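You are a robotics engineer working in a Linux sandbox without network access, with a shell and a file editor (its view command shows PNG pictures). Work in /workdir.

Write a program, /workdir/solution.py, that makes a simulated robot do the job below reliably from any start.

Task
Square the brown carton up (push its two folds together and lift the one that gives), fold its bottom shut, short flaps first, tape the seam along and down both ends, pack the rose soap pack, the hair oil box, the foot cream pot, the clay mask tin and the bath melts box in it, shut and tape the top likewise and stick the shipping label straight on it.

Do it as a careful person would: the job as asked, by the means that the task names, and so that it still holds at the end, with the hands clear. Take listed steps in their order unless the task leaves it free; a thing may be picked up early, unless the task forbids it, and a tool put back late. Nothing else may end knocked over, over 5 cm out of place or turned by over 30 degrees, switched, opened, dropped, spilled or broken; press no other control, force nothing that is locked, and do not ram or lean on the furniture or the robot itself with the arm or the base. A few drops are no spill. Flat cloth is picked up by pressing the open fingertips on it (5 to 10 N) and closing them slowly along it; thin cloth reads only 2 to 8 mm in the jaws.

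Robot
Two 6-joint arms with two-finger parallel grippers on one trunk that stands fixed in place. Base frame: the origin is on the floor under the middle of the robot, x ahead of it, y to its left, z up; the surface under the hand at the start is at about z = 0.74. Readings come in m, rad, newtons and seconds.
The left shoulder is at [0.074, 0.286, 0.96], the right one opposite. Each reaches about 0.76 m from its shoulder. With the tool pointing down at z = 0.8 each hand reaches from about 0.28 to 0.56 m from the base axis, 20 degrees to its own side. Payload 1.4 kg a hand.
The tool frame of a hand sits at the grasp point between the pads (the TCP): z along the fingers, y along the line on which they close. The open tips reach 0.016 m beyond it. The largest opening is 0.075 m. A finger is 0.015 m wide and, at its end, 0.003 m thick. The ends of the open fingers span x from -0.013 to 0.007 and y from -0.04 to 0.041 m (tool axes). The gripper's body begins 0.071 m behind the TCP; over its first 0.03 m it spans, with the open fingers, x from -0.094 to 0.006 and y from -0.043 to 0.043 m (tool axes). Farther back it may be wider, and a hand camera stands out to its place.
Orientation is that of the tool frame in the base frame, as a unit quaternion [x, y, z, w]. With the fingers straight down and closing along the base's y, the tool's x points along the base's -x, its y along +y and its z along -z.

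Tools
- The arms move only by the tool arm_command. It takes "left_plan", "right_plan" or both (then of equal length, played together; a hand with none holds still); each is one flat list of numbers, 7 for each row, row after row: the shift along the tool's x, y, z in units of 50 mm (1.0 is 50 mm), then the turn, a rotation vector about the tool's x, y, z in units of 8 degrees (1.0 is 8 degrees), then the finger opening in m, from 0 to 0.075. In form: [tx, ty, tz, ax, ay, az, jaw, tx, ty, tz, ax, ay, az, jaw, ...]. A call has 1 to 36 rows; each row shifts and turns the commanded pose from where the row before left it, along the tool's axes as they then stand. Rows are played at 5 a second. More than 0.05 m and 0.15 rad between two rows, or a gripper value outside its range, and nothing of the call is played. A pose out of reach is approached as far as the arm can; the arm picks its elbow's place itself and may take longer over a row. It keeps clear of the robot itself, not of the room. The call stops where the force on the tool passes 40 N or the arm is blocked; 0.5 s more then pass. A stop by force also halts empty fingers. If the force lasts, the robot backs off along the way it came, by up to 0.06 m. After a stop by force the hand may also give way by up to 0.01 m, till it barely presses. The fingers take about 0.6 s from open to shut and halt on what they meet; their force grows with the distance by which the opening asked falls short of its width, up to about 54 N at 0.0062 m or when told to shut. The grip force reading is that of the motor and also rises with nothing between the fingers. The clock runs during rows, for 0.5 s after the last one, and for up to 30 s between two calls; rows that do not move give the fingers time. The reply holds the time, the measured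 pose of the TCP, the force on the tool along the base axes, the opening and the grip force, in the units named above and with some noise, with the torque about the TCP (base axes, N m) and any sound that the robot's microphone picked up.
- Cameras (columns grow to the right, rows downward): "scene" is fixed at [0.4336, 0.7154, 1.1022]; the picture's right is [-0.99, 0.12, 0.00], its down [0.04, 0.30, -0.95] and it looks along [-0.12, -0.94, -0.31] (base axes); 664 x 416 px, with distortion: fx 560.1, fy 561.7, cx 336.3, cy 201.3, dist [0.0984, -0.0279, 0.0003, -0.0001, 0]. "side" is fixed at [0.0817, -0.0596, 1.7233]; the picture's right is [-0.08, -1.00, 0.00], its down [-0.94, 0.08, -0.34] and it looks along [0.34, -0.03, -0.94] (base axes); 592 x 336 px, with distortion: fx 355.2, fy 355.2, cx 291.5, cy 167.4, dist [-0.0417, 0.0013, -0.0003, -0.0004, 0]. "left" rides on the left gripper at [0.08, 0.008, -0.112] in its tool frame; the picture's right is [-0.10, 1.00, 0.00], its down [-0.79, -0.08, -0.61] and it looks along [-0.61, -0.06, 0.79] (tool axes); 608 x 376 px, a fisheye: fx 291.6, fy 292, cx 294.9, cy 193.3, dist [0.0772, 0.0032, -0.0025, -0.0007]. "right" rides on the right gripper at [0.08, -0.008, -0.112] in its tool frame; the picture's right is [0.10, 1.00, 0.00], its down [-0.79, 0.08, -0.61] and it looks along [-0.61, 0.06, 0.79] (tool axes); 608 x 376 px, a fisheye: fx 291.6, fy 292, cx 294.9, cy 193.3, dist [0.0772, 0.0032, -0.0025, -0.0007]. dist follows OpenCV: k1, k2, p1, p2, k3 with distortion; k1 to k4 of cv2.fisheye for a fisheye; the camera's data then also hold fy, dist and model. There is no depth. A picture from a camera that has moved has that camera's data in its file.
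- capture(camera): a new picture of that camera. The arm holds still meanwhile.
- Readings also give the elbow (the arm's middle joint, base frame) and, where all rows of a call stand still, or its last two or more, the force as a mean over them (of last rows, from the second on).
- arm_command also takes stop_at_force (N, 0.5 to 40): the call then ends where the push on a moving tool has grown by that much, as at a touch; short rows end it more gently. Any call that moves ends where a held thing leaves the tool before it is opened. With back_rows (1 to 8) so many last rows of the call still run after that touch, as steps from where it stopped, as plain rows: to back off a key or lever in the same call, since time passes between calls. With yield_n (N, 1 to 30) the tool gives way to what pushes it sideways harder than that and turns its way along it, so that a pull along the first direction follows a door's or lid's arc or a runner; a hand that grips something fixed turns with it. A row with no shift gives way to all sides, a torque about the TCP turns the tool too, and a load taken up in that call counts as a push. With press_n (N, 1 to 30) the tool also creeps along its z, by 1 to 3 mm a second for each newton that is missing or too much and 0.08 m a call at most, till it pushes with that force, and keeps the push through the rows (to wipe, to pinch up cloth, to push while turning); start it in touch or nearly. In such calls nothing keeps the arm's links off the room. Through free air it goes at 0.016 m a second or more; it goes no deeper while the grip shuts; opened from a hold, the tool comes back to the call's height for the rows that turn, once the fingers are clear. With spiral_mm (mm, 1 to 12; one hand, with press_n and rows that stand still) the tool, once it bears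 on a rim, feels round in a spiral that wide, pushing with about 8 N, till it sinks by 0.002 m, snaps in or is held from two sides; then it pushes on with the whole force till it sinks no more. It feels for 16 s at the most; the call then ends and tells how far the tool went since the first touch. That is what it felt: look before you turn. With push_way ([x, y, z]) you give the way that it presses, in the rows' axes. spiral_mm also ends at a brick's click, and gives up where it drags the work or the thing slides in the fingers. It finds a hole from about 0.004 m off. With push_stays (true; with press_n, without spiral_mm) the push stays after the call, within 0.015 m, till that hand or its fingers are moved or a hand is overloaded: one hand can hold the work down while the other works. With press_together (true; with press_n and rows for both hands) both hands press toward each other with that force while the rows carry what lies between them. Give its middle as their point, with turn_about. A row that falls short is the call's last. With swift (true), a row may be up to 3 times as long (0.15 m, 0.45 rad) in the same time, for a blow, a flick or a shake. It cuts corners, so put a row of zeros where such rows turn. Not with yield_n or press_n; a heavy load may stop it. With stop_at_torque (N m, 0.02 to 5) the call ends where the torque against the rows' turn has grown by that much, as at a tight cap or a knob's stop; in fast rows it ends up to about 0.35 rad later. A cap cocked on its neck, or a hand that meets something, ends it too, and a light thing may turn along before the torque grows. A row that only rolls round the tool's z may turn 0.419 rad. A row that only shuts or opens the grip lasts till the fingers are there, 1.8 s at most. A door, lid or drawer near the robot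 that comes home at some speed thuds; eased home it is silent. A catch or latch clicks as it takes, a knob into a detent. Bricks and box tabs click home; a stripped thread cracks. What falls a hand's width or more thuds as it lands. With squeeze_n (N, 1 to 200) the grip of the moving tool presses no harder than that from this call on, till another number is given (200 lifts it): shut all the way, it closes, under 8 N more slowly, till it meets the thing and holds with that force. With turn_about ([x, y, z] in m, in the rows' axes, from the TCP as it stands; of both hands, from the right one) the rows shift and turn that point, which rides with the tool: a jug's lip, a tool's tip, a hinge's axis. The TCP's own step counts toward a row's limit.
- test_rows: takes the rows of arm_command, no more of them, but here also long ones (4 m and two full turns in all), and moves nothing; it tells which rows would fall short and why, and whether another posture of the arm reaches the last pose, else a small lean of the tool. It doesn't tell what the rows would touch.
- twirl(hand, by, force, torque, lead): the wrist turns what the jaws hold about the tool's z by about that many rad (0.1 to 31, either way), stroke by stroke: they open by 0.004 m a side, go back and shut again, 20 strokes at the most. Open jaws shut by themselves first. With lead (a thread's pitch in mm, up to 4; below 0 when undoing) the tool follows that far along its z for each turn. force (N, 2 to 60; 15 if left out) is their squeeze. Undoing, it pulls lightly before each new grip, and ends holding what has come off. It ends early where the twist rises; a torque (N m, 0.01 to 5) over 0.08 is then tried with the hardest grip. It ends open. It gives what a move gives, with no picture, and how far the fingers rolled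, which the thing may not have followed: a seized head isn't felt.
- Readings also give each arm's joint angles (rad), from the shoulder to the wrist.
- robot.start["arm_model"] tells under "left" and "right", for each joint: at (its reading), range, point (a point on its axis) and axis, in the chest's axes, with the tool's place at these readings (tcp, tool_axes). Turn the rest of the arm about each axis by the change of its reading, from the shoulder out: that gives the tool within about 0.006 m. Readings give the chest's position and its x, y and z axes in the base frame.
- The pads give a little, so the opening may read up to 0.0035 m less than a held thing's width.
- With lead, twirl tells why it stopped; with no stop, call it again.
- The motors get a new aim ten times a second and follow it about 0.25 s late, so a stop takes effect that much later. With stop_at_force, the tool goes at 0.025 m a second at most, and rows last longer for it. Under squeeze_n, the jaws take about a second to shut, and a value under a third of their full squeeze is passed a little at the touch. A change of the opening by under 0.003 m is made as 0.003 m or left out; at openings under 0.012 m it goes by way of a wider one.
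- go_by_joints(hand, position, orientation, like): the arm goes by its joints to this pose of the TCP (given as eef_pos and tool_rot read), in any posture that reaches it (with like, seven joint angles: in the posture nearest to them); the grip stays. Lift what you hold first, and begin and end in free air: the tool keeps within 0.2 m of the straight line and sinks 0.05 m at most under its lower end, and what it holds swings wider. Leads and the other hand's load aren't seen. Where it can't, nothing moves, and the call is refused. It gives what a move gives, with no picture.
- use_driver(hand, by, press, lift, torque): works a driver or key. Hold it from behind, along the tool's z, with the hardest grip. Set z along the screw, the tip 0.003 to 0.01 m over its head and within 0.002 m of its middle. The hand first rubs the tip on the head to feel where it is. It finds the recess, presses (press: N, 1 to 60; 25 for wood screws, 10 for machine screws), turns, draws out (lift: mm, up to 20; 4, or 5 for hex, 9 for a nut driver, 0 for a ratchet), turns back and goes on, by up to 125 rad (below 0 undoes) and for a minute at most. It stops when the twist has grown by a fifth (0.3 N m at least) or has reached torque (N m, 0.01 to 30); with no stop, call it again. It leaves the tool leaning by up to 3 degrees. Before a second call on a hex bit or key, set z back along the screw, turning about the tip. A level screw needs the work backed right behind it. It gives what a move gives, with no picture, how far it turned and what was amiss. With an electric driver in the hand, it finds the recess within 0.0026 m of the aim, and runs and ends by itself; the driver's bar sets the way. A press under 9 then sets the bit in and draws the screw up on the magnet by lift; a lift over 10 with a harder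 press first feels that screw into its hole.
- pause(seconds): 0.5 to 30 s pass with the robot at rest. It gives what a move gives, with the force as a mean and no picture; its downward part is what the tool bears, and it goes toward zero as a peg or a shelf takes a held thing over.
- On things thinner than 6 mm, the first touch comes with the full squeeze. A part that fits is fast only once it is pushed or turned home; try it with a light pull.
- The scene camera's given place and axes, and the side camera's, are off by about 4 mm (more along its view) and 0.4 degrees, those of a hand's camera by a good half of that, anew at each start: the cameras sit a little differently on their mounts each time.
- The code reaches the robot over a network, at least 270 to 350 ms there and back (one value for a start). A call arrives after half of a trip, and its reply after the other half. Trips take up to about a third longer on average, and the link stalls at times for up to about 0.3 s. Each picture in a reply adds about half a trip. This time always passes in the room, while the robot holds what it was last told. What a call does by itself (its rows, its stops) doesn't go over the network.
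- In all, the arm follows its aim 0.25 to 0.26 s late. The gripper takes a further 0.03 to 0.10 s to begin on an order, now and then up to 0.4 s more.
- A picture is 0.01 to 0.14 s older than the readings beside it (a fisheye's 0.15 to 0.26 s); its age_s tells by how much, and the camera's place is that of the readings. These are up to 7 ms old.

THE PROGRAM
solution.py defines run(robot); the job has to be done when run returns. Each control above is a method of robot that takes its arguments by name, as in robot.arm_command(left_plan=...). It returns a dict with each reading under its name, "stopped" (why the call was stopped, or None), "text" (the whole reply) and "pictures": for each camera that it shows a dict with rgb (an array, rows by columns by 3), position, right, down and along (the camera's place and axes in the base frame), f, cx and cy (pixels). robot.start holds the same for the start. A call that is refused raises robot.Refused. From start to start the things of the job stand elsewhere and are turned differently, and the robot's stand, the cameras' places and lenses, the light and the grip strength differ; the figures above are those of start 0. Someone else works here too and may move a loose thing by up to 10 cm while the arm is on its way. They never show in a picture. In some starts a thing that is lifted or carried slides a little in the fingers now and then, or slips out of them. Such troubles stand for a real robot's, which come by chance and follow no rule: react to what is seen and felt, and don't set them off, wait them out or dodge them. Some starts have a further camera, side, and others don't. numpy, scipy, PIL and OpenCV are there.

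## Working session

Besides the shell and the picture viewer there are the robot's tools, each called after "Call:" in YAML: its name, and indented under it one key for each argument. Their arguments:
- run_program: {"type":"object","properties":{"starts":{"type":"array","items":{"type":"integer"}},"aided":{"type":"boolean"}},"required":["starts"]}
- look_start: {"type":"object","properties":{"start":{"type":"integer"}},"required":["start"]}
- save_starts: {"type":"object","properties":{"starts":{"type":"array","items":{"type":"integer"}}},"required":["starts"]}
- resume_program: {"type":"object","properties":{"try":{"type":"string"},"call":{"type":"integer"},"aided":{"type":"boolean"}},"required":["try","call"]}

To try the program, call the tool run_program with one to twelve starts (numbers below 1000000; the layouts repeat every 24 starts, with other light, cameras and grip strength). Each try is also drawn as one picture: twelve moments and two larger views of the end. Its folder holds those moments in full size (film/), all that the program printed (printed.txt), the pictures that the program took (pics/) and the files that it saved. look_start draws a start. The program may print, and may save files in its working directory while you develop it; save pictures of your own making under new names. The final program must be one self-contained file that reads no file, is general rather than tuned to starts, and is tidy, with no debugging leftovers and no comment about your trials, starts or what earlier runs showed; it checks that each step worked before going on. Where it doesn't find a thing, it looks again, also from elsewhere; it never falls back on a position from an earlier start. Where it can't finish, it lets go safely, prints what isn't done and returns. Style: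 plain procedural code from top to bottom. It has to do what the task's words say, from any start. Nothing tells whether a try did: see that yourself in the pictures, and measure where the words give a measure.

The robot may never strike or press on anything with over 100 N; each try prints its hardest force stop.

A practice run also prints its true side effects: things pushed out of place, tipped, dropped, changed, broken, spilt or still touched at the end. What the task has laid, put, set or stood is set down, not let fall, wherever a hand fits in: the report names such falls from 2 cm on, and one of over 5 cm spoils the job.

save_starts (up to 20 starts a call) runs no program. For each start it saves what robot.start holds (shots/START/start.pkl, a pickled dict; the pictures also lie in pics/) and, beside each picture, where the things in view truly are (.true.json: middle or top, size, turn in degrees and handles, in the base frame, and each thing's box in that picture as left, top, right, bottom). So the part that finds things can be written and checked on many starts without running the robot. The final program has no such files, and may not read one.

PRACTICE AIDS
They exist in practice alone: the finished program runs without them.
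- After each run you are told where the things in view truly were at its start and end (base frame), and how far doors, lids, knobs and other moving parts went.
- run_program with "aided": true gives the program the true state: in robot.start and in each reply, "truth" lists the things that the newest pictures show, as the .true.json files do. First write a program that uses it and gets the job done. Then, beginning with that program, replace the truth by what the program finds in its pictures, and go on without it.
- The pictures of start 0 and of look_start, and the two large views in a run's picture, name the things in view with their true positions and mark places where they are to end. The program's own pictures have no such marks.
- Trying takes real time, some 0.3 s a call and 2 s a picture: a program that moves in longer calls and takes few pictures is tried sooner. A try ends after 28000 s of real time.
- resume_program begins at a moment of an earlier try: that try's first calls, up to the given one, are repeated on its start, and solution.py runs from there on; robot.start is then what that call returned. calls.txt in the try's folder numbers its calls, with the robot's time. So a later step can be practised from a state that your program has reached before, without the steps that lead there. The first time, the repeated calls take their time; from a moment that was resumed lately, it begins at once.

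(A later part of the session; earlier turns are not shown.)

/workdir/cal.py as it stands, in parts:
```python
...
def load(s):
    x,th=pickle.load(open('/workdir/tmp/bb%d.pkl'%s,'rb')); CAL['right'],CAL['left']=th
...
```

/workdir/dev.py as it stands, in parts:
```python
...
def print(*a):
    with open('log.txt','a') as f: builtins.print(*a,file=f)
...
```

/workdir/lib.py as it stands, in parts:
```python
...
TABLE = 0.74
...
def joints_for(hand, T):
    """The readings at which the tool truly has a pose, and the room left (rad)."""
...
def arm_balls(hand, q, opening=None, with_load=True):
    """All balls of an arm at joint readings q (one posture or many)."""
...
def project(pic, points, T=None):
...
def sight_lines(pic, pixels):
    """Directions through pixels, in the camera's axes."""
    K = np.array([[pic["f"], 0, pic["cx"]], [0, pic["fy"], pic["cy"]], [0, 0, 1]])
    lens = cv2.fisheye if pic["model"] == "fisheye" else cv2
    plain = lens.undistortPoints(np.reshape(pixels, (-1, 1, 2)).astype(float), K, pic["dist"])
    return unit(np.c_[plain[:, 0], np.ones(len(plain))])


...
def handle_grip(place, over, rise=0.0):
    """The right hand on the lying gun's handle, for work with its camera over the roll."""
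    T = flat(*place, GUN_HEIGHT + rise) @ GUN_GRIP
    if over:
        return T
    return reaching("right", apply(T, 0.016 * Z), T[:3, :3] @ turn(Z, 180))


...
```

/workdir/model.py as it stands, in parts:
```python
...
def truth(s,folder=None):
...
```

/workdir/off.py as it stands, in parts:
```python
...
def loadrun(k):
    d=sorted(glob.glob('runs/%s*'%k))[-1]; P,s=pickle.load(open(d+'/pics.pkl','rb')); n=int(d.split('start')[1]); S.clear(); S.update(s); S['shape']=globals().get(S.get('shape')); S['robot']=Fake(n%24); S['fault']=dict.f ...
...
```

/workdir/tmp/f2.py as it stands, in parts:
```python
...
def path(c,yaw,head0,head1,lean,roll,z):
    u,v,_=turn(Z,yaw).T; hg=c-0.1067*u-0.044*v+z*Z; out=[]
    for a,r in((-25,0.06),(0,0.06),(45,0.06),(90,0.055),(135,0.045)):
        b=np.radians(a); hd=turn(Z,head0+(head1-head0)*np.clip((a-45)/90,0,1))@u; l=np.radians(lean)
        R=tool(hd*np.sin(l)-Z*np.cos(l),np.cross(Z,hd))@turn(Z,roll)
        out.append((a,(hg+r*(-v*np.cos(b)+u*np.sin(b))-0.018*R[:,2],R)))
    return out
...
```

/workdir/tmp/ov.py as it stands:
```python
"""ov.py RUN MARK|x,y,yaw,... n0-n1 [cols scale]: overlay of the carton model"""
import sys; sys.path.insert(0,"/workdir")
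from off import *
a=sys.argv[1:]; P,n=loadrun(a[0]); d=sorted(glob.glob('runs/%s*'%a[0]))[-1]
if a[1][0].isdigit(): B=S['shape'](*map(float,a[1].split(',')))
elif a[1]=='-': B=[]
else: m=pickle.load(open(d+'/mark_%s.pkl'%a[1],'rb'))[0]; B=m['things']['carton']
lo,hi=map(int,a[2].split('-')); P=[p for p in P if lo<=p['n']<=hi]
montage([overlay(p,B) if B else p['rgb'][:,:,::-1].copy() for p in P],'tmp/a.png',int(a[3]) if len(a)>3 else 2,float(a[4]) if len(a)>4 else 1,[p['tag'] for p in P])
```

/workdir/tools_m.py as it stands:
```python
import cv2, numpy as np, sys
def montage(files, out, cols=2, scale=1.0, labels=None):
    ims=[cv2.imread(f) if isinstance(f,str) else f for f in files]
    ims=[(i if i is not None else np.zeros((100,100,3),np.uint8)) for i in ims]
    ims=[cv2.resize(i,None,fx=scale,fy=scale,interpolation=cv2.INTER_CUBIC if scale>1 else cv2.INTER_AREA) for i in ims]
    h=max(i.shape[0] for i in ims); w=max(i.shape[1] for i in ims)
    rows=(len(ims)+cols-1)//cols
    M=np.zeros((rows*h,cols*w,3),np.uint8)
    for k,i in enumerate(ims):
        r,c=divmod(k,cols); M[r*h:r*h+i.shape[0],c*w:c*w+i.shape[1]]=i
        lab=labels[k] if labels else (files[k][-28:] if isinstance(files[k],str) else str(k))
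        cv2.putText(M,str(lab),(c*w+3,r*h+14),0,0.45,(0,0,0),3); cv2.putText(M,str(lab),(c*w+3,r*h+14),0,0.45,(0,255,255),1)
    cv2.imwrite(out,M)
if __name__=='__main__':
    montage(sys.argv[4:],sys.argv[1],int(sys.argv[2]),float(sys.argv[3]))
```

```bash
cd /workdir; cat sh2.py; grep -n "^28[0-9]\|^ *28[0-9]" runs/082_start20/calls.txt | head -12 | cut -c1-220; python3 tmp/ov.py 082_start20 - 281-293 3 0.8; sed -n 1,222p src/p9c_shut.py
```

```text
import sys,pickle,subprocess,numpy as np,os,glob
from tools_m import montage
a=sys.argv[1:]; d=sorted(glob.glob('runs/%s*'%a[0]))[-1] if a[0]!='-' else sorted(glob.glob('runs/*'))[-1]
P=pickle.load(open(d+'/pics.pkl','rb'))[0]; cols=int(a[1]); sc=float(a[2])
if len(a)>3:
    k=a[3].split(','); rng=[[int(v) for v in x.split('-')] for x in k if x[0].isdigit()]; nm=[x for x in k if not x[0].isdigit()]
    P=[p for p in P if (not nm or p['name'] in nm) and (not rng or any(r[0]<=p['n']<=r[-1] for r in rng))]
print(len(P))
montage([np.clip(255*(p['rgb'][:,:,::-1]/255.)**0.85,0,255).astype(np.uint8) for p in P],'tmp/a.png',cols,sc,[p['tag'] for p in P])
280:280 570.1 s arm_command
281:281 577.1 s arm_command
282:282 577.5 s capture
283:283 578.0 s capture
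284:284 578.6 s capture
285:285 580.6 s arm_command
286:286 581.6 s arm_command
287:287 583.1 s arm_command
288:288 584.5 s arm_command
289:289 586.0 s arm_command
# ------------------------------------------------------------ shutting the flaps

NEAR, RIGHT, FAR, LEFT = range(4)


def hinge(k):
    """The middle of an upper flap's hinge, and the way in which it shuts."""
    u, v = axes()
    inward = (v, -u, -v, u)[k]
    out = (HALF_WIDTH, HALF_LENGTH)[k % 2] + BOARD / 2
    return at(0, 0, hinge_height() - 0.004 * (k % 2)) - out * inward, inward


def on_flap(hand, k, angle, reach, R, spot=(0, 0), push=0, aside=0 * X):
    """The fingers' end on the outer face of an upper flap that is folded by an angle."""
    middle, inward = hinge(k)
    normal = cos(angle) * inward - sin(angle) * Z
    point = middle + aside + reach * (sin(angle) * inward + cos(angle) * Z) - 0.003 * normal
    return reaching(hand, point, R, spot, push * normal)


def from_left(lean):
    u = axes()[0]
    return pointing(sin(lean) * u - cos(lean) * Z, -u)


def from_near(lean):
    v = axes()[1]
    return pointing(sin(lean) * v - cos(lean) * Z, -v)


def right_flap_grip(rise=0.0, shift=0.0):
    return reaching("right", hinge(RIGHT)[0] + (0.042 + rise) * Z + shift * axes()[0], from_near(24))


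def left_folder(angle, reach, push=0):
    lean, x = np.interp(angle, [30, 90], [45, 31]), np.interp(angle, [22, 67], [-0.008, 0.007])
    return on_flap("left", LEFT, angle, reach, from_left(lean), (x, 0), push)


def right_folder(angle, reach, push=0):
    return on_flap("right", RIGHT, angle, reach, from_near(10), (0, 0), push, 0.005 * axes()[1])


def wall_stop(gap, rise=0.0, push=0):
    """The left fingertips against the left wall."""
    point = at(-HALF_LENGTH - BOARD - gap, 0, hinge_height() - 0.016 + rise)
    return reaching("left", point, from_left(48), (-0.008, 0), push * axes()[0])


def long_flap_grip(k, angle, back=0.0):
    rise = 90 + (angle if k == NEAR else -angle)
    slant = 30 if S["lower"][0] else 15
    return flap_grip(hinge(k)[0], S["places"]["carton"][2], rise, slant, -0.095, 0.047, back)


def across_short_flaps(rise=0.0, t=-0.008, s=-0.055, out=20):
    """The right fingers lying over both short flaps."""
    u = axes()[0]
    R = turn(u, out) @ pointing(-sin(35) * u - cos(35) * Z, -u)
    t -= 0.5 * rise * np.tan(np.radians(out))
    return touch("right", at(s, t, hinge_height() - 0.002 + rise), R, (-0.008, 0))


def presser(k, rise, push=0):
    """The shut right fingers over a long flap."""
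    point = at(0.02, 0.032 if k == FAR else -0.032, hinge_height() + 0.003 + rise)
    return reaching("right", point, from_near(12), push=-push * Z)


def astride_seam(rise, down=0, along=0, s=-0.08):
    """The open left fingertips on both long flaps."""
    point = at(s, 0, hinge_height() + 0.002 + rise)
    return reaching("left", point, from_left(55), (0.007, 0), along * axes()[0] - down * Z)


def flap_angles():
    return S["places"]["carton"][4:]


def see_flaps(hands, **ranges):
    """Look at the carton after some flaps were folded to within ranges of angles."""
    values = S["places"]["carton"].copy()
    scan = [(4 + WALLS.index(name), range(low, high + 1, 8)) for name, (low, high) in ranges.items()]
    for k, choices in scan:
        values[k] = np.median(choices)
    expect(standing, *values)
    see_carton(*hands, scan=scan)


def fold_short_flaps():
    u = axes()[0]
    S["jaw"]["left"] = 0.0
    travel("left", left_folder(-25, 0.11), 0.0, exact=False)
    move(left=left_folder(-18, 0.062))
    move(left=[left_folder(angle, 0.06) for angle in range(0, 91, 15)], step=0.015)
    move(left=[left_folder(90, 0.05), left_folder(105, 0.05, 3)], step=0.015)
    move(left=[left_folder(45, 0.07), left_folder(0, 0.085), wall_stop(0.03, 0.07)])
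    grip("right", 0.03)
    move(right=right_flap_grip(0.07))
    see_flaps(HANDS, left=(35, 75))
    S["jaw"].update(left=0.05, right=0.0)
    move([wall_stop(0.02, 0.03), wall_stop(0.008)], [right_folder(-25, 0.11), right_folder(-22, 0.065)])
    settle(*HANDS)
    arc = ((-5, 0), (0, 1), (15, 4), (30, 5), (45, 5), (60, 5), (75, 5), (90, 4))
    move([wall_stop(0, 0, push * cos(angle)) for angle, push in arc],
         [right_folder(angle, 0.06, push) for angle, push in arc], step=0.015)
    #D show("right 90"); tru()
    S["jaw"]["left"] = 0.0
    move(left=[wall_stop(0.02), wall_stop(0.02, 0.06), left_folder(40, 0.075)])
    crease_short_flaps()


def fold_spread_flaps():
    """Both hands fold the short flaps in, each pushing against the other."""
    def hovers():
        return {"left": left_folder(flap_angles()[LEFT] - 12, 0.125),
                "right": right_folder(flap_angles()[RIGHT] - 12, 0.125)}

    approach(hovers, 0.0)
    arcs = [np.linspace(flap_angles()[k] - 22, 75, 9) for k in (LEFT, RIGHT)]
    move(left_folder(arcs[0][0], 0.085), right_folder(arcs[1][0], 0.085))
    move([left_folder(angle, 0.06, 3) for angle in arcs[0][1:]],
         [right_folder(angle, 0.06, 3) for angle in arcs[1][1:]], step=0.015)
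    crease_short_flaps()


def crease_short_flaps():
    """Bend both short flaps well past level, so that they stay low."""
    move([left_folder(angle, 0.05, 4) for angle in (90, 105, 122)],
         [right_folder(angle, 0.05, 4) for angle in (90, 105, 125)], step=0.015)
    #D show("deep"); tru()
    wait(10)
    move([left_folder(90, 0.05), left_folder(45, 0.07), left_folder(5, 0.12)],
         [right_folder(90, 0.05), right_folder(45, 0.08), right_folder(25, 0.13)])
    see_flaps(HANDS, left=(-3, 85), right=(-3, 85))
    if min(flap_angles()[[LEFT, RIGHT]]) < 40:
        raise Failed("the short flaps are not folded")


def press_down(k):
    """The right hand takes a half shut long flap over from the left one and shuts it."""
    go("right", presser(k, 0.045))
    move(right=presser(k, 0.024, 4), step=0.01)
    grip("left", 0.01)
    move(left=long_flap_grip(k, 62, 0.06))
    move(right=presser(k, 0, 10), step=0.01)


def fold_far_flap():
    """The left hand folds the far flap, while the right one keeps the short flaps down."""
    travel("left", long_flap_grip(FAR, flap_angles()[FAR], 0.07), 0.04, exact=False)
    go("left", long_flap_grip(FAR, flap_angles()[FAR]))
    grip("left", 0.0)
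    move(left=long_flap_grip(FAR, -8))
    travel("right", across_short_flaps(0.09, s=-0.025), 0.0, exact=False)
    go("right", across_short_flaps(0.05))
    move(right=across_short_flaps(), step=0.015)
    settle("right")
    #D show("chord"); tru()
    move(left=long_flap_grip(FAR, 45))
    move(right=[across_short_flaps(0.03, -0.012), across_short_flaps(0.095, -0.012, -0.035, 35)])
    move(left=long_flap_grip(FAR, 62))
    move(right=presser(FAR, 0.08))
    press_down(FAR)


def fold_long_flaps():
    if flap_angles()[FAR] < 30:
        fold_far_flap()
    else:
        travel("right", presser(FAR, 0.08), 0.0)
        move(right=presser(FAR, 0, 10), step=0.01)
    see_flaps(("left",), far=(90, 90), left=(90, 90), right=(90, 90))
    travel("left", long_flap_grip(NEAR, flap_angles()[NEAR], 0.07), 0.04, exact=False)
    go("left", long_flap_grip(NEAR, flap_angles()[NEAR]))
    grip("left", 0.0)
    move(left=[long_flap_grip(NEAR, angle) for angle in np.linspace(flap_angles()[NEAR], 62, 5)])
    move(right=[presser(FAR, 0.075), presser(NEAR, 0.075)])
    press_down(NEAR)
    wait(5)
    move(right=presser(NEAR, 0.1))
    see_flaps(HANDS, near=(3, 67), far=(3, 67))
    if min(flap_angles()[[NEAR, FAR]]) < 30:
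        raise Failed("the long flaps are not folded")


def hold_seam():
    travel("left", astride_seam(0.065, s=-0.1), 0.05, exact=False)
    go("left", astride_seam(0.055))
    move(left=astride_seam(0, 18), step=0.012)
    #D show("astride"); tru()
    see_flaps(HANDS, near=(90, 90), far=(90, 90))


def grip_right_flap():
    approach(lambda: {"right": right_flap_grip(0.07)}, 0.05)
    go("right", right_flap_grip())
    grip("right", 0.0)


def square_by_flaps():
    """With the far flap in the left hand, bring the right wall to a right angle."""
    x, y, yaw, shear, *upper = S["places"]["carton"]
    skew = HALF_WIDTH * cos(shear)
    expect(standing, *at(skew, 0, 0)[:2], yaw, 90, *upper)
    move(right=right_flap_grip(0, 0.7 * skew), step=0.008)
    go("right", right_flap_grip())
    #D show("squared"); tru()
    let_flap_go()


def fold_first_short_flaps():
    if S["shape"] is lying:
        stand_up(*work_place(0.37))
        grip_right_flap()
        square_by_flaps()
        fold_short_flaps()
    else:
        fold_spread_flaps()
```

View /workdir/tmp/a.png

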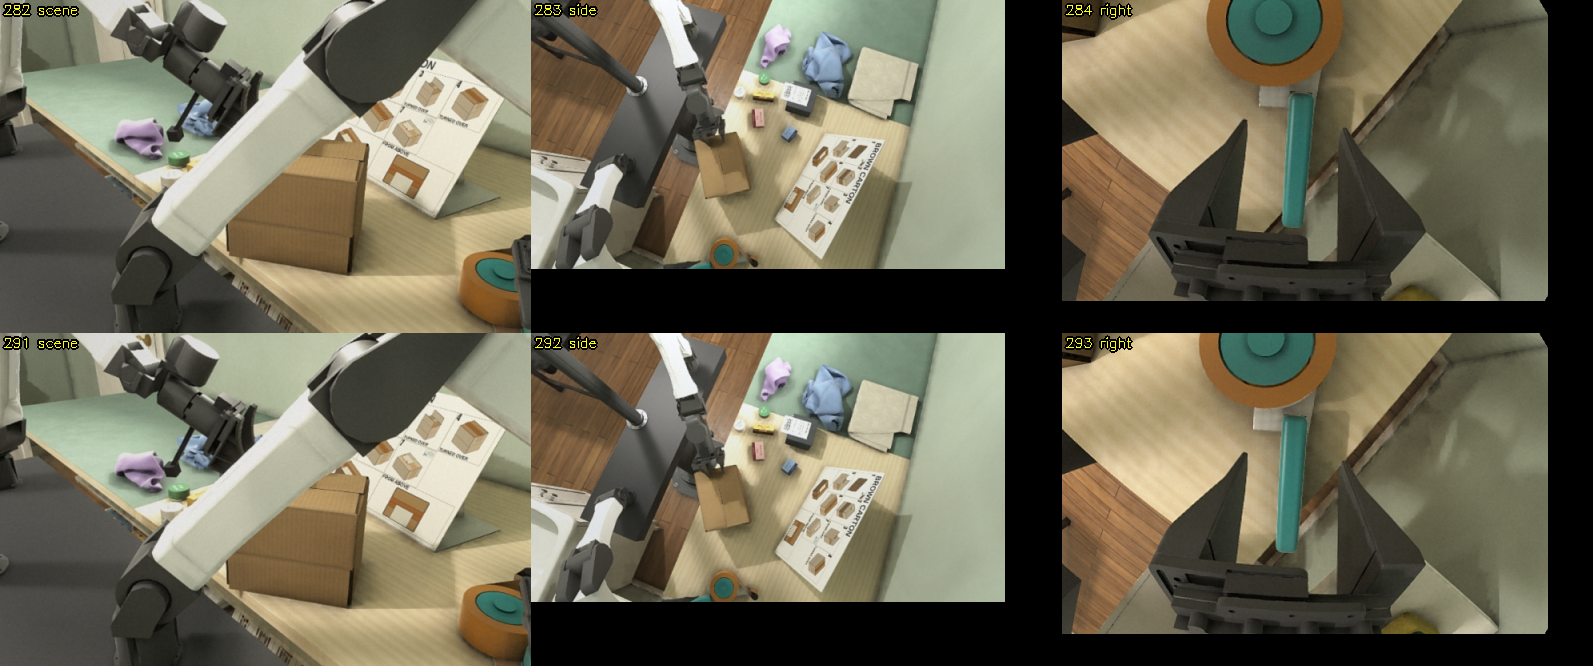

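```bash
cd /workdir; ls runs/082_start20 runs/082_start20/film | tr '\n' ' '; echo; tail -5 runs/082_start20/printed.txt | cut -c1-600; ls shots/20/pics; python3 - <<'E'
import sys; sys.path.insert(0,'.')
from off import *
import json
P,n=loadrun('082_start20')
print([ (p['n'],p['name']) for p in P if p['name']=='right'][:40])
for s in range(24):
    f=glob.glob('shots/%d/pics/*scene.json'%s)[0]; j=json.load(open(f)); 
    T={}
    for g in glob.glob('shots/%d/pics/*true.json'%s):
        d=json.load(open(g)); d=d if isinstance(d,list) else d.get('things',d)
        for t in d: T[t['name']]=t
    g=T.get('teal tape gun',{})
    print(s,np.round(j['position'],2),g.get('centre'),g.get('yaw'),T['brown carton']['centre'],T['brown carton']['yaw'])
E
```

```text
runs/082_start20: calls.txt film film.png log.txt mark_0.pkl mark_1.pkl mark_2.pkl mark_3.pkl mark_4.pkl mark_ready5.pkl pics pics.pkl printed.txt solution.py  runs/082_start20/film: 00_0s.png 01_82s.png 02_199s.png 03_308s.png 04_404s.png 05_478s.png 06_577s.png 07_634s.png 08_675s.png 09_702s.png 10_724s.png 11_756s.png 
Trouble: the tape gun cannot be gripped.
Trouble: the tape gun cannot be gripped.
Trouble: the tape gun cannot be gripped.
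Not done: tape the bottom, turn the carton over, open its top, pack the rose soap pack, pack the hair oil box, pack the foot cream pot, pack the clay mask tin, pack the bath melts box, fold the short top flaps, fold the long top flaps, tape the top, stick the label on, put the tape gun back, draw the hands back.
000_left.json
000_left.png
000_left.true.json
000_right.json
000_right.png
000_right.true.json
000_scene.json
000_scene.png
000_scene.true.json
000_side.json
000_side.png
000_side.true.json
[(28, 'right'), (30, 'right'), (32, 'right'), (34, 'right'), (36, 'right'), (38, 'right'), (40, 'right'), (42, 'right'), (45, 'right'), (47, 'right'), (56, 'right'), (62, 'right'), (68, 'right'), (75, 'right'), (95, 'right'), (101, 'right'), (123, 'right'), (127, 'right'), (147, 'right'), (170, 'right'), (192, 'right'), (206, 'right'), (254, 'right'), (263, 'right'), (267, 'right'), (271, 'right'), (284, 'right'), (293, 'right'), (302, 'right'), (324, 'right'), (328, 'right'), (332, 'right'), (341, 'right'), (350, 'right'), (372, 'right'), (376, 'right'), (380, 'right'), (389, 'right'), (398, 'right')]
0 [0.43 0.72 1.1 ] None None [0.355, -0.184, 0.742] -65.0
1 [-0.01 -0.77  1.07] None None [0.475, -0.184, 0.742] -90.0
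2 [0.17 0.63 1.18] None None [0.42, -0.214, 0.742] -89.0
3 [0.09 0.89 1.11] None None [0.375, -0.105, 0.742] -90.0
4 [ 0.15 -0.91  1.22] None None [0.425, -0.255, 0.742] -90.0
5 [-0.   -0.83  1.12] None None [0.475, -0.205, 0.742] -90.0
6 [-0.1  -0.65  1.2 ] None None [0.525, -0.155, 0.742] -90.0
7 [-0.03 -0.72  1.29] None None [0.43, -0.193, 0.742] -77.0
8 [ 0.13 -0.75  1.28] None None [0.465, -0.113, 0.742] -82.0Traceback (most recent call last):
  File "<stdin>", line 13, in <module>
KeyError: 'brown carton'
```

```bash
cd /workdir; python3 sh2.py 082_start20 3 0.85 right,45-47,56-68,263-271; cat tmp/lays.py; python3 - <<'E'
import sys; sys.path.insert(0,'.'); sys.path.insert(0,'tmp')
import model
for s in range(24):
    T=model.truth(s); g=T.get('teal tape gun',{}); c=T.get('brown carton',{})
    print(s,g.get('centre'),g.get('yaw'),c.get('centre'),c.get('yaw'))
E
```

```text
8
import sys; sys.path.insert(0,"/workdir")
from off import *
prep(3)
def layout(n):
    T=model.truth(n); c=T['brown carton']; x,y=c['centre'][:2]; S['things']={}; S['places']={}; S['fault']=dict.fromkeys(HANDS,USUAL_FAULT); S['gun grip']=GUN_GRIP
    S['edge']={0:.196,17:.144,20:.292,23:.292}.get(n,x-0.18)
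    for k in GOODS: remember(k,np.r_[T[k]['centre'][:2],T[k]['yaw']])
    l=T['shipping label']; remember('label',np.r_[l['centre'][:2],wrap(l['yaw']+(90 if l['size'][0]<l['size'][1] else 0),180)])
    remember('gun',np.array([x+0.185,y-0.36,10])); remember('card',np.array([max(S['edge']+0.45,T['bath melts box']['centre'][0]+0.07),y-0.03,0])); S['lower']=(0,)*4; expect(flat_carton,x,y,c['yaw'])
0 None None [0.355, -0.184, 0.742] -65.0
1 None None [0.475, -0.184, 0.742] -90.0
2 None None [0.42, -0.214, 0.742] -89.0
3 None None [0.375, -0.105, 0.742] -90.0
4 None None [0.425, -0.255, 0.742] -90.0
5 None None [0.475, -0.205, 0.742] -90.0
6 None None [0.525, -0.155, 0.742] -90.0
7 None None [0.43, -0.193, 0.742] -77.0
8 None None [0.465, -0.113, 0.742] -82.0
9 None None [np.float64(0.475), np.float64(-0.155), 0.742] -90.0
10 None None [np.float64(0.425), np.float64(-0.155), 0.742] -90.0
11 None None [0.441, -0.168, 0.742] -72.0
12 None None [0.421, -0.178, 0.742] -81.0
13 None None [0.325, -0.255, 0.742] -90.0
14 None None [0.379, -0.177, 0.742] -89.0
15 None None [0.325, -0.155, 0.742] -90.0
16 None None [0.448, -0.114, 0.742] -93.0
17 None None [0.311, -0.263, 0.742] -98.0
18 None None [0.425, -0.255, 0.742] -90.0
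19 None None [0.455, -0.257, 0.742] -90.0
20 None None [0.464, -0.145, 0.742] -70.0
21 None None [0.425, -0.055, 0.742] -90.0
22 None None [0.433, -0.277, 0.742] -79.0
23 None None [0.521, -0.244, 0.742] -106.0
```

View /workdir/tmp/a.png

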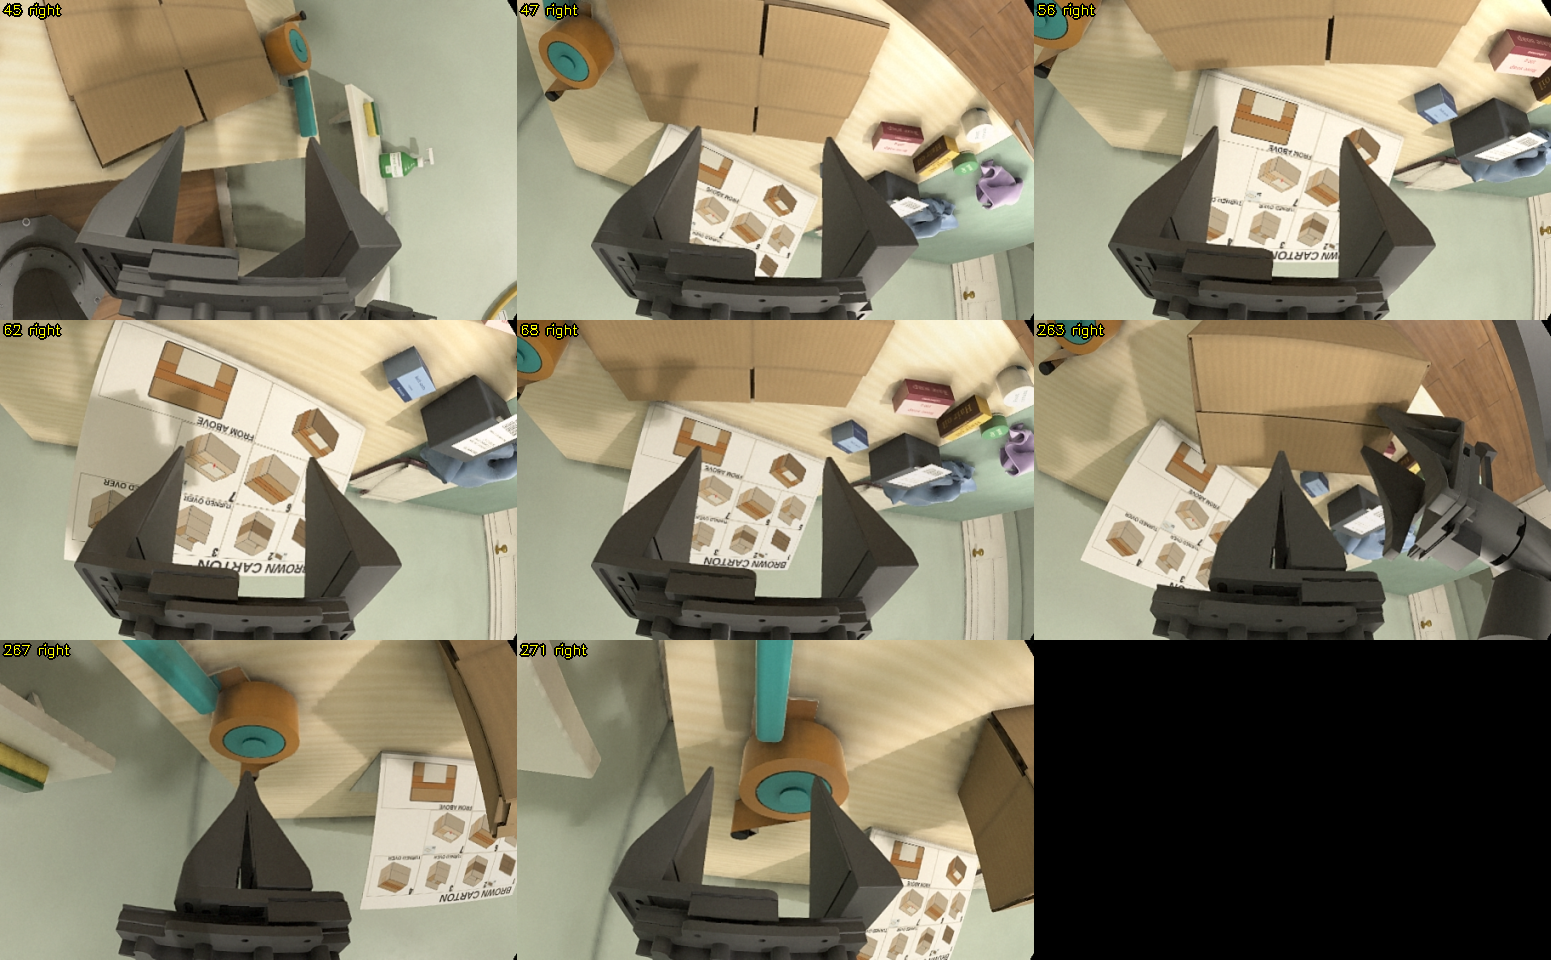

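```bash
cd /workdir; cat src/p4_vision.py | sed -n 1,85p; cat src/p6_things.py; cat off.py
```

```text
# ------------------------------------------------------------------ pictures

def given_frame(shot):
    R = np.array([shot["right"], shot["down"], shot["along"]], float).T
    return frame(shot["position"], Rotation.from_matrix(R).as_matrix())


def camera_frame(pic, fault):
    """Where a camera truly was, given the faults of its arm or of its stand."""
    if pic["name"] in HANDS:
        tool = true_chain(pic["name"], pic["q"], fault)[0]
        return tool @ S["mount"][pic["name"]] @ nudge(fault[12:18])
    return pic["given"] @ nudge(fault)


def project(pic, points, T=None):
    T = pic["T"] if T is None else T
    seen = (points - T[:3, 3]) @ T[:3, :3]
    k = pic["dist"]
    if pic["model"] == "fisheye":
        r = np.hypot(seen[..., 0], seen[..., 1]) + 1e-12
        t = np.arctan2(r, seen[..., 2])
        scale = t * np.polyval([*k[::-1], 1], np.minimum(t * t, 2.5)) / r
        x, y = seen[..., 0] * scale, seen[..., 1] * scale
    else:
        depth = np.maximum(seen[..., 2], 1e-3)
        a, b = seen[..., 0] / depth, seen[..., 1] / depth
        r2 = np.minimum(a * a + b * b, 1.5)
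        scale = np.polyval([k[4], k[1], k[0], 1], r2)
        x = a * scale + 2 * k[2] * a * b + k[3] * (r2 + 2 * a * a)
        y = b * scale + 2 * k[3] * a * b + k[2] * (r2 + 2 * b * b)
    return np.stack([pic["f"] * x + pic["cx"], pic["fy"] * y + pic["cy"]], -1)


def sight_lines(pic, pixels):
    """Directions through pixels, in the camera's axes."""
    K = np.array([[pic["f"], 0, pic["cx"]], [0, pic["fy"], pic["cy"]], [0, 0, 1]])
    lens = cv2.fisheye if pic["model"] == "fisheye" else cv2
    plain = lens.undistortPoints(np.reshape(pixels, (-1, 1, 2)).astype(float), K, pic["dist"])
    return unit(np.c_[plain[:, 0], np.ones(len(plain))])


def develop(pic):
    """Place the camera by the present calibration, and blot out the robot."""
    name = pic["name"]
    pic["T"] = camera_frame(pic, S["fault"][name])
    pic["eye"] = pic["T"][:3, 3]
    pic["free"] = np.ones(pic["rgb"].shape[:2], np.uint8)
    for hand, (q, opening) in pic["arms"].items():
        balls = arm_balls(hand, q, opening, with_load=False)
        balls = balls if pic["held"][hand] is None else np.vstack(
            [balls, put(true_chain(hand, q)[0], pic["held"][hand])])
        balls[:, 3] += 0.002 if hand == name else 0.007
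        rays = balls[:, :3] - pic["eye"]
        balls = balls[unit(rays) @ pic["T"][:3, 2] > 0.2]
        rays = balls[:, :3] - pic["eye"]
        across = unit(np.cross(rays, pic["T"][:3, 1]))
        rim = sum(wave(np.arange(0, 360, 30))[:, None] * side[:, None]
                  for wave, side in ((cos, across), (sin, unit(np.cross(rays, across)))))
        outlines = project(pic, balls[:, None, :3] + 1.05 * balls[:, None, 3:] * rim)
        for outline in outlines[np.linalg.norm(rays, axis=1) > 1.5 * balls[:, 3]]:
            cv2.fillConvexPoly(pic["free"], outline.clip(-9999, 9999).astype(np.int32), 0)
    logs = np.log(cv2.GaussianBlur(pic["rgb"].astype(np.float32), (0, 0), 0.7) + 8)
    pic["tone"] = logs @ np.float32([[1 / 3, 1, 0], [1 / 3, -1, 1], [1 / 3, 0, -1]])
    return pic


def snap(name):
    """A new picture. Its tone holds brightness, redness and yellowness as logarithms."""
    shot = S["robot"].capture(camera=name)["pictures"][name]
    pic = {key: shot[key] for key in ("rgb", "f", "cx", "cy")}
    pic.update(name=name, given=given_frame(shot), fy=shot.get("fy", shot["f"]),
               model=shot.get("model"), dist=np.array(shot.get("dist", np.zeros(5)), float),
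               arms={hand: (joints(hand), width(hand)) for hand in HANDS},
               held=dict(S["held"]))
    if name in HANDS:
        pic["q"] = solve_arm(name, pic["given"] @ inverse(S["mount"][name]))[0]
    #D keep_pic(pic)
    return develop(pic)


def fixed_cameras():
    return [name for name in S["fault"] if name not in HANDS]


# ------------------------------------------------------ the things of the job

# Colours are lists of (tone over that of the table, spread).
CARD = [((-0.4, 0.125, 0.155), (0.7, 0.055, 0.11))]
WOOD = [((-0.1, 0, 0.02), (0.45, 0.05, 0.08))]
TEAL = [((-0.6, -0.62, -0.14), (0.6, 0.2, 0.1))]
TAPE = [((-0.5, 0.25, 0.4), (0.6, 0.1, 0.16))]
PAPER = [((0.28, -0.07, -0.16), (0.5, 0.06, 0.09))]
SLATE = [((-1.2, -0.11, -0.2), (0.4, 0.07, 0.1))]
# Size, whether round, and colours.
GOODS = {
    "rose soap pack": ((0.078, 0.05, 0.028), False, [((0.1, 0.07, -0.17), (0.6, 0.06, 0.07)),
                                                     ((-0.7, 0.45, -0.25), (0.6, 0.2, 0.12))]),
    "hair oil box": ((0.092, 0.034, 0.034), False, [((-0.2, 0.1, 0.5), (0.7, 0.08, 0.14))]),
    "foot cream pot": ((0.05, 0.05, 0.038), True, [((0.3, -0.07, -0.18), (0.4, 0.06, 0.09))]),
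    "clay mask tin": ((0.054, 0.054, 0.028), True, [((-0.5, -0.39, 0.08), (0.6, 0.12, 0.13))]),
    "bath melts box": ((0.056, 0.046, 0.036), False, [((-0.4, -0.22, -0.39), (0.8, 0.07, 0.11))])}
GUN_HEIGHT = TABLE + 0.03


def lying_frame(x, y, yaw, shear):
    """The middle of a carton whose near wall lies on the table at (x, y)."""
    middle = HALF_WIDTH * np.array([cos(shear), 0, sin(shear)]) + BOARD * Z
    return flat(x, y, yaw, TABLE) @ frame(middle, turn(X, 90))


def flat_carton(x, y, yaw):
    """Two layers of board, each of a short and a long panel with their flaps."""
    blocks = []
    for start, end, low, slope in ((-0.105, 0.105, 0, 0), (0.105, 0.255, 0, 2),
                                   (-0.105, 0.045, 0.004, 2), (0.045, 0.255, 0.009, 0)):
        panel = flat(x, y, yaw, TABLE) @ frame([start, 0, low], turn(Y, -slope))
        reach = HALF_HEIGHT + FLAP - 0.002 * slope
        blocks.append(block((0, end - start), (-reach, reach), (0, BOARD), panel))
    return blocks


def good_blocks(name, x, y, yaw, z=TABLE):
    (length, across, height), is_round, _ = GOODS[name]
    return [block((-length / 2, length / 2), (-across / 2, across / 2), (0, height),
                  flat(x, y, yaw, z), is_round)]


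def feeder_blocks(x, y, yaw):
    """The label at (x, y), with its length along the heading, and the feeder under it."""
    T = flat(x, y, yaw, TABLE)
    return [block((-0.057, 0.057), (-0.038, 0.038), (0.0748, 0.0754), T),
            block((-0.022, 0.085), (-0.06, 0.06), (0, 0.074), T)]


def gun_blocks(x, y, yaw):
    """Roll, handle and roller of the tape gun that lies with its roller at (x, y)."""
    T = flat(x, y, yaw, GUN_HEIGHT)
    return [block((-0.157, -0.049), (0.006, 0.114), (-0.024, 0.024), T, True),
            block((-0.29, -0.163), (0.0205, 0.0425), (-0.016, 0.018), T),
            block((-0.012, 0.012), (-0.012, 0.012), (-0.024, 0.024), T, True)]


def card_blocks(x, y, yaw):
    """The instruction card that leans at the back of the table, and the room behind it."""
    T = flat(x, y, yaw, TABLE)
    return [block((0, 0.003), (-0.21, 0.21), (0, 0.3), T @ frame(R=turn(Y, 27))),
            block((0.03, 0.3), (-0.21, 0.21), (0, 0.04), T)]


def ring(x, y, z, along, across, n=10):
    angles = np.arange(n) * 360 / n
    return np.c_[x + along * cos(angles), y + across * sin(angles), np.full(n, z)]


def look_of(name):
    """A thing's shape, its coloured parts, and the headings (from, to, step) it may have."""
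    if name == "carton":
        return flat_carton, [(filling(flat_carton(0, 0, 0)[2:]), CARD, 1)], (-130, -45, 12)
    if name == "card":
        before = np.vstack([grid([-0.02], np.linspace(-0.2, 0.2, 7), [TABLE]),
                            grid([0, 0.03], [-0.24, 0.24], [TABLE])])
        return (lambda x, y, yaw: card_blocks(x, y, yaw)[:1],
                [(filling(card_blocks(0, 0, 0)[:1], 5), PAPER, 0.7), (before, WOOD, 0.3)],
                (-30, 31, 10))
    if name == "gun":
        top = GUN_HEIGHT + 0.024
        return gun_blocks, [(filling(gun_blocks(0, 0, 0)[1:2], 3), TEAL, 0.4),
                            (ring(-0.103, 0.06, top, 0.022, 0.022, 6), TEAL, 0.3),
                            (ring(-0.103, 0.06, top, 0.046, 0.046), TAPE, 0.3)], (-50, 70, 10)
    if name == "label":
        label, feeder = feeder_blocks(0, 0, 0)
        return (lambda x, y, yaw: feeder_blocks(x, y, yaw)[:1],
                [(filling([label]), PAPER, 0.5), (filling([feeder], 3), SLATE + PAPER, 0.3),
                 (ring(0.03, 0, TABLE + 0.02, 0.05, 0.05), SLATE, 0.2)], (-60, 70, 15))
    (length, across, height), is_round, colours = GOODS[name]
    around = ring(0, 0, TABLE, 0.6 * length + 0.025, 0.6 * across + 0.025)
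    return (lambda x, y, yaw: good_blocks(name, x, y, yaw),
            [(filling(good_blocks(name, 0, 0, 0), 3), colours, 0.65), (around, WOOD, 0.35)],
            (0, 1, 0) if is_round else (0, 180, 30))


def locate(name, pics, xs, ys, count=3):
    """The best place of a thing within ranges of x and y, and how well it fits there."""
    shape, parts, (first, last, step) = look_of(name)
    cover = [b for other, some in S["things"].items() if other != name for b in some]
    pitch = 0.02 if name in GOODS else 0.03
    places = grid(np.arange(*xs, pitch), np.arange(*ys, pitch), np.arange(first, last, step or 1))
    middle = np.mean([T[:3, 3] for T, _, _ in shape(0, 0, 0)], 0)
    taken = block_gap(put(flat(*places.T), np.array([[*middle, 0.015]])), cover) < 0
    places, best = places[~taken | taken.all()], (-1.0, None)
    starts = search(pics, parts, places, (pitch, pitch, step), count)
    if last == 180:
        (x, y, yaw), colour = starts[0]
        starts += [((x + along * cos(yaw), y + along * sin(yaw), yaw + more), colour)
                   for along, more in ((0, -22), (0, 22), (0, 90), (0.012, 0), (-0.012, 0))]
    for place, colour in starts:
        place, share, _ = fit(pics, shape, place, (0.015, 0.015, step or 0.01), cover,
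                              (12, 8, 5, 3, 2.5))
        best = max(best, (min(colour, 0.4) * 2.5 * share, place), key=lambda each: each[0])
    return best[1], best[0]


def table_edge(pics):
    """How far ahead the table begins."""
    xs = np.arange(0.1, 0.5, 0.004)
    lines = grid(xs, np.arange(-0.5, 0.15, 0.02), [TABLE]).reshape(len(xs), -1, 3)
    wood = colour_scores(pics, [likeness(pic, WOOD) for pic in pics], lines)
    return xs[np.argmax(wood[4:] - wood[:-4] + 0.5 * wood[4:] - xs[:-4] - wood[:-4]) + 2]


def remember(name, place):
    whole = {"label": feeder_blocks, "card": card_blocks}.get(name, look_of(name)[0])
    S["places"][name], S["things"][name] = place, whole(*place)


import sys,glob; sys.path[:0]=['/workdir','/workdir/tmp']
import lib; from lib import *; from fake import Fake; import model; from tools_m import montage
D['stdout']=1
def loadrun(k):
    d=sorted(glob.glob('runs/%s*'%k))[-1]; P,s=pickle.load(open(d+'/pics.pkl','rb')); n=int(d.split('start')[1]); S.clear(); S.update(s); S['shape']=globals().get(S.get('shape')); S['robot']=Fake(n%24); S['fault']=dict.fromkeys(HANDS,USUAL_FAULT) if k.startswith('045') else S['fault']; return [develop(p) for p in P],n
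def overlay(pic,blocks,cover=(),s=1,im=None):
    if im is None: im=cv2.resize(pic['rgb'][:,:,::-1],None,fx=s,fy=s,interpolation=cv2.INTER_CUBIC); e=cv2.resize(cv2.morphologyEx(pic['free'],cv2.MORPH_GRADIENT,np.ones((2,2))),im.shape[1::-1]); im[e>0]=(255,255,0)
    m=edge_marks(pic,blocks,cover)
    for p in (project(pic,mark_points(blocks,m))+0.5)*s-0.5: cv2.circle(im,tuple(np.round(p*8).astype(int).tolist()),10,(0,0,255),-1,cv2.LINE_AA,3)
    return im
def prep(n):
    P,s=pickle.load(open('tmp/prep%d.pkl'%n,'rb')); S.clear(); S.update(s); S['robot']=Fake(n%24); return P
def crops(pics,c,B,k,w=140,h=110,s=2,cover=()):
    sc=[in_view(p,c+grid([-.04,0,.04],[-.04,.04],[0]))[1].mean()**3/np.linalg.norm(p['eye']-c) for p in pics]; out=[]
    for i in np.argsort(sc)[::-1][:k]:
        p=pics[i]; x,y=project(p,c[None])[0].astype(int); x0=np.clip(x-w,0,p['rgb'].shape[1]-2*w); y0=np.clip(y-h,0,p['rgb'].shape[0]-2*h); out.append(overlay(p,B,cover,s=s)[s*y0:s*(y0+2*h),s*x0:s*(x0+2*w)])
    return out
def ortho(pics,z=TABLE,x=(0.1,0.95),y=(-0.8,0.6),r=0.0025):
    xs=np.arange(x[1],x[0],-r); ys=np.arange(y[1],y[0],-r); P=np.stack([*np.meshgrid(xs,ys,indexing='ij'),np.full((len(xs),len(ys)),z)],-1); st=[]
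    for p in pics:
        (a,b),s=in_view(p,P); im=p['rgb'][a,b].astype(np.float32); im[~s]=np.nan; st.append(im)
    import warnings; warnings.simplefilter('ignore'); im=np.nan_to_num(np.nanmedian(st,0))[:,:,::-1].astype(np.uint8).copy()
    for v in np.arange(0.1,1,0.1): cv2.line(im,(0,int((x[1]-v)/r)),(12,int((x[1]-v)/r)),(0,0,255))
    return im
```

```bash
cd /workdir; python3 - <<'E'
import sys; sys.path.insert(0,'.')
from off import *
P,n=loadrun('082_start20'); G={p['n']:p for p in P}
def tri(obs):
    A=np.zeros((3,3)); b=np.zeros(3)
    for k,px in obs:
        p=G[k]; d=p['T'][:3,:3]@sight_lines(p,[px])[0]; M=np.eye(3)-np.outer(d,d); A+=M; b+=M@p['eye']
    x=np.linalg.solve(A,b); return x,[np.round(project(G[k],x[None])[0]-px) for k,px in obs]
print('shelf corner',tri([(267,(134,147)),(271,(98,144)),(45,(407,102))]))
def on(k,px,z=TABLE):
    p=G[k]; d=p['T'][:3,:3]@sight_lines(p,[px])[0]; return p['eye']+d*(z-p['eye'][2])/d[2]
print('table right edge',on(271,(170,30)),on(271,(222,290)))
q=joints_for('right',handle_grip(np.array([0.64,-0.478,33.8]),True))[0]; b=arm_balls('right',q,0.06,False); k=np.argsort(b[:,1]-b[:,3])[:6]; print(b[k])
ims=[]
for s in range(24):
    im=cv2.imread('shots/%d/pics/000_scene.png'%s); j=json.load(open('shots/%d/pics/000_scene.json'%s))
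    if j['position'][1]>0: ims.append((cv2.resize(im,(520,330)),str(s)))
montage([a for a,b in ims],'tmp/a.png',4,0.8,[b for a,b in ims])
E
```

```text
shelf corner (array([ 0.462, -0.636,  0.83 ]), [array([-0., -3.]), array([-0.,  3.]), array([ 1., -0.])])
table right edge [ 0.435 -0.614  0.74 ] [ 1.275 -0.613  0.74 ]
[[ 0.42  -0.652  0.908  0.033]
 [ 0.407 -0.649  0.791  0.014]
 [ 0.38  -0.614  0.903  0.047]
 [ 0.38  -0.613  0.916  0.047]
 [ 0.379 -0.613  0.928  0.047]
 [ 0.378 -0.612  0.94   0.047]]
```

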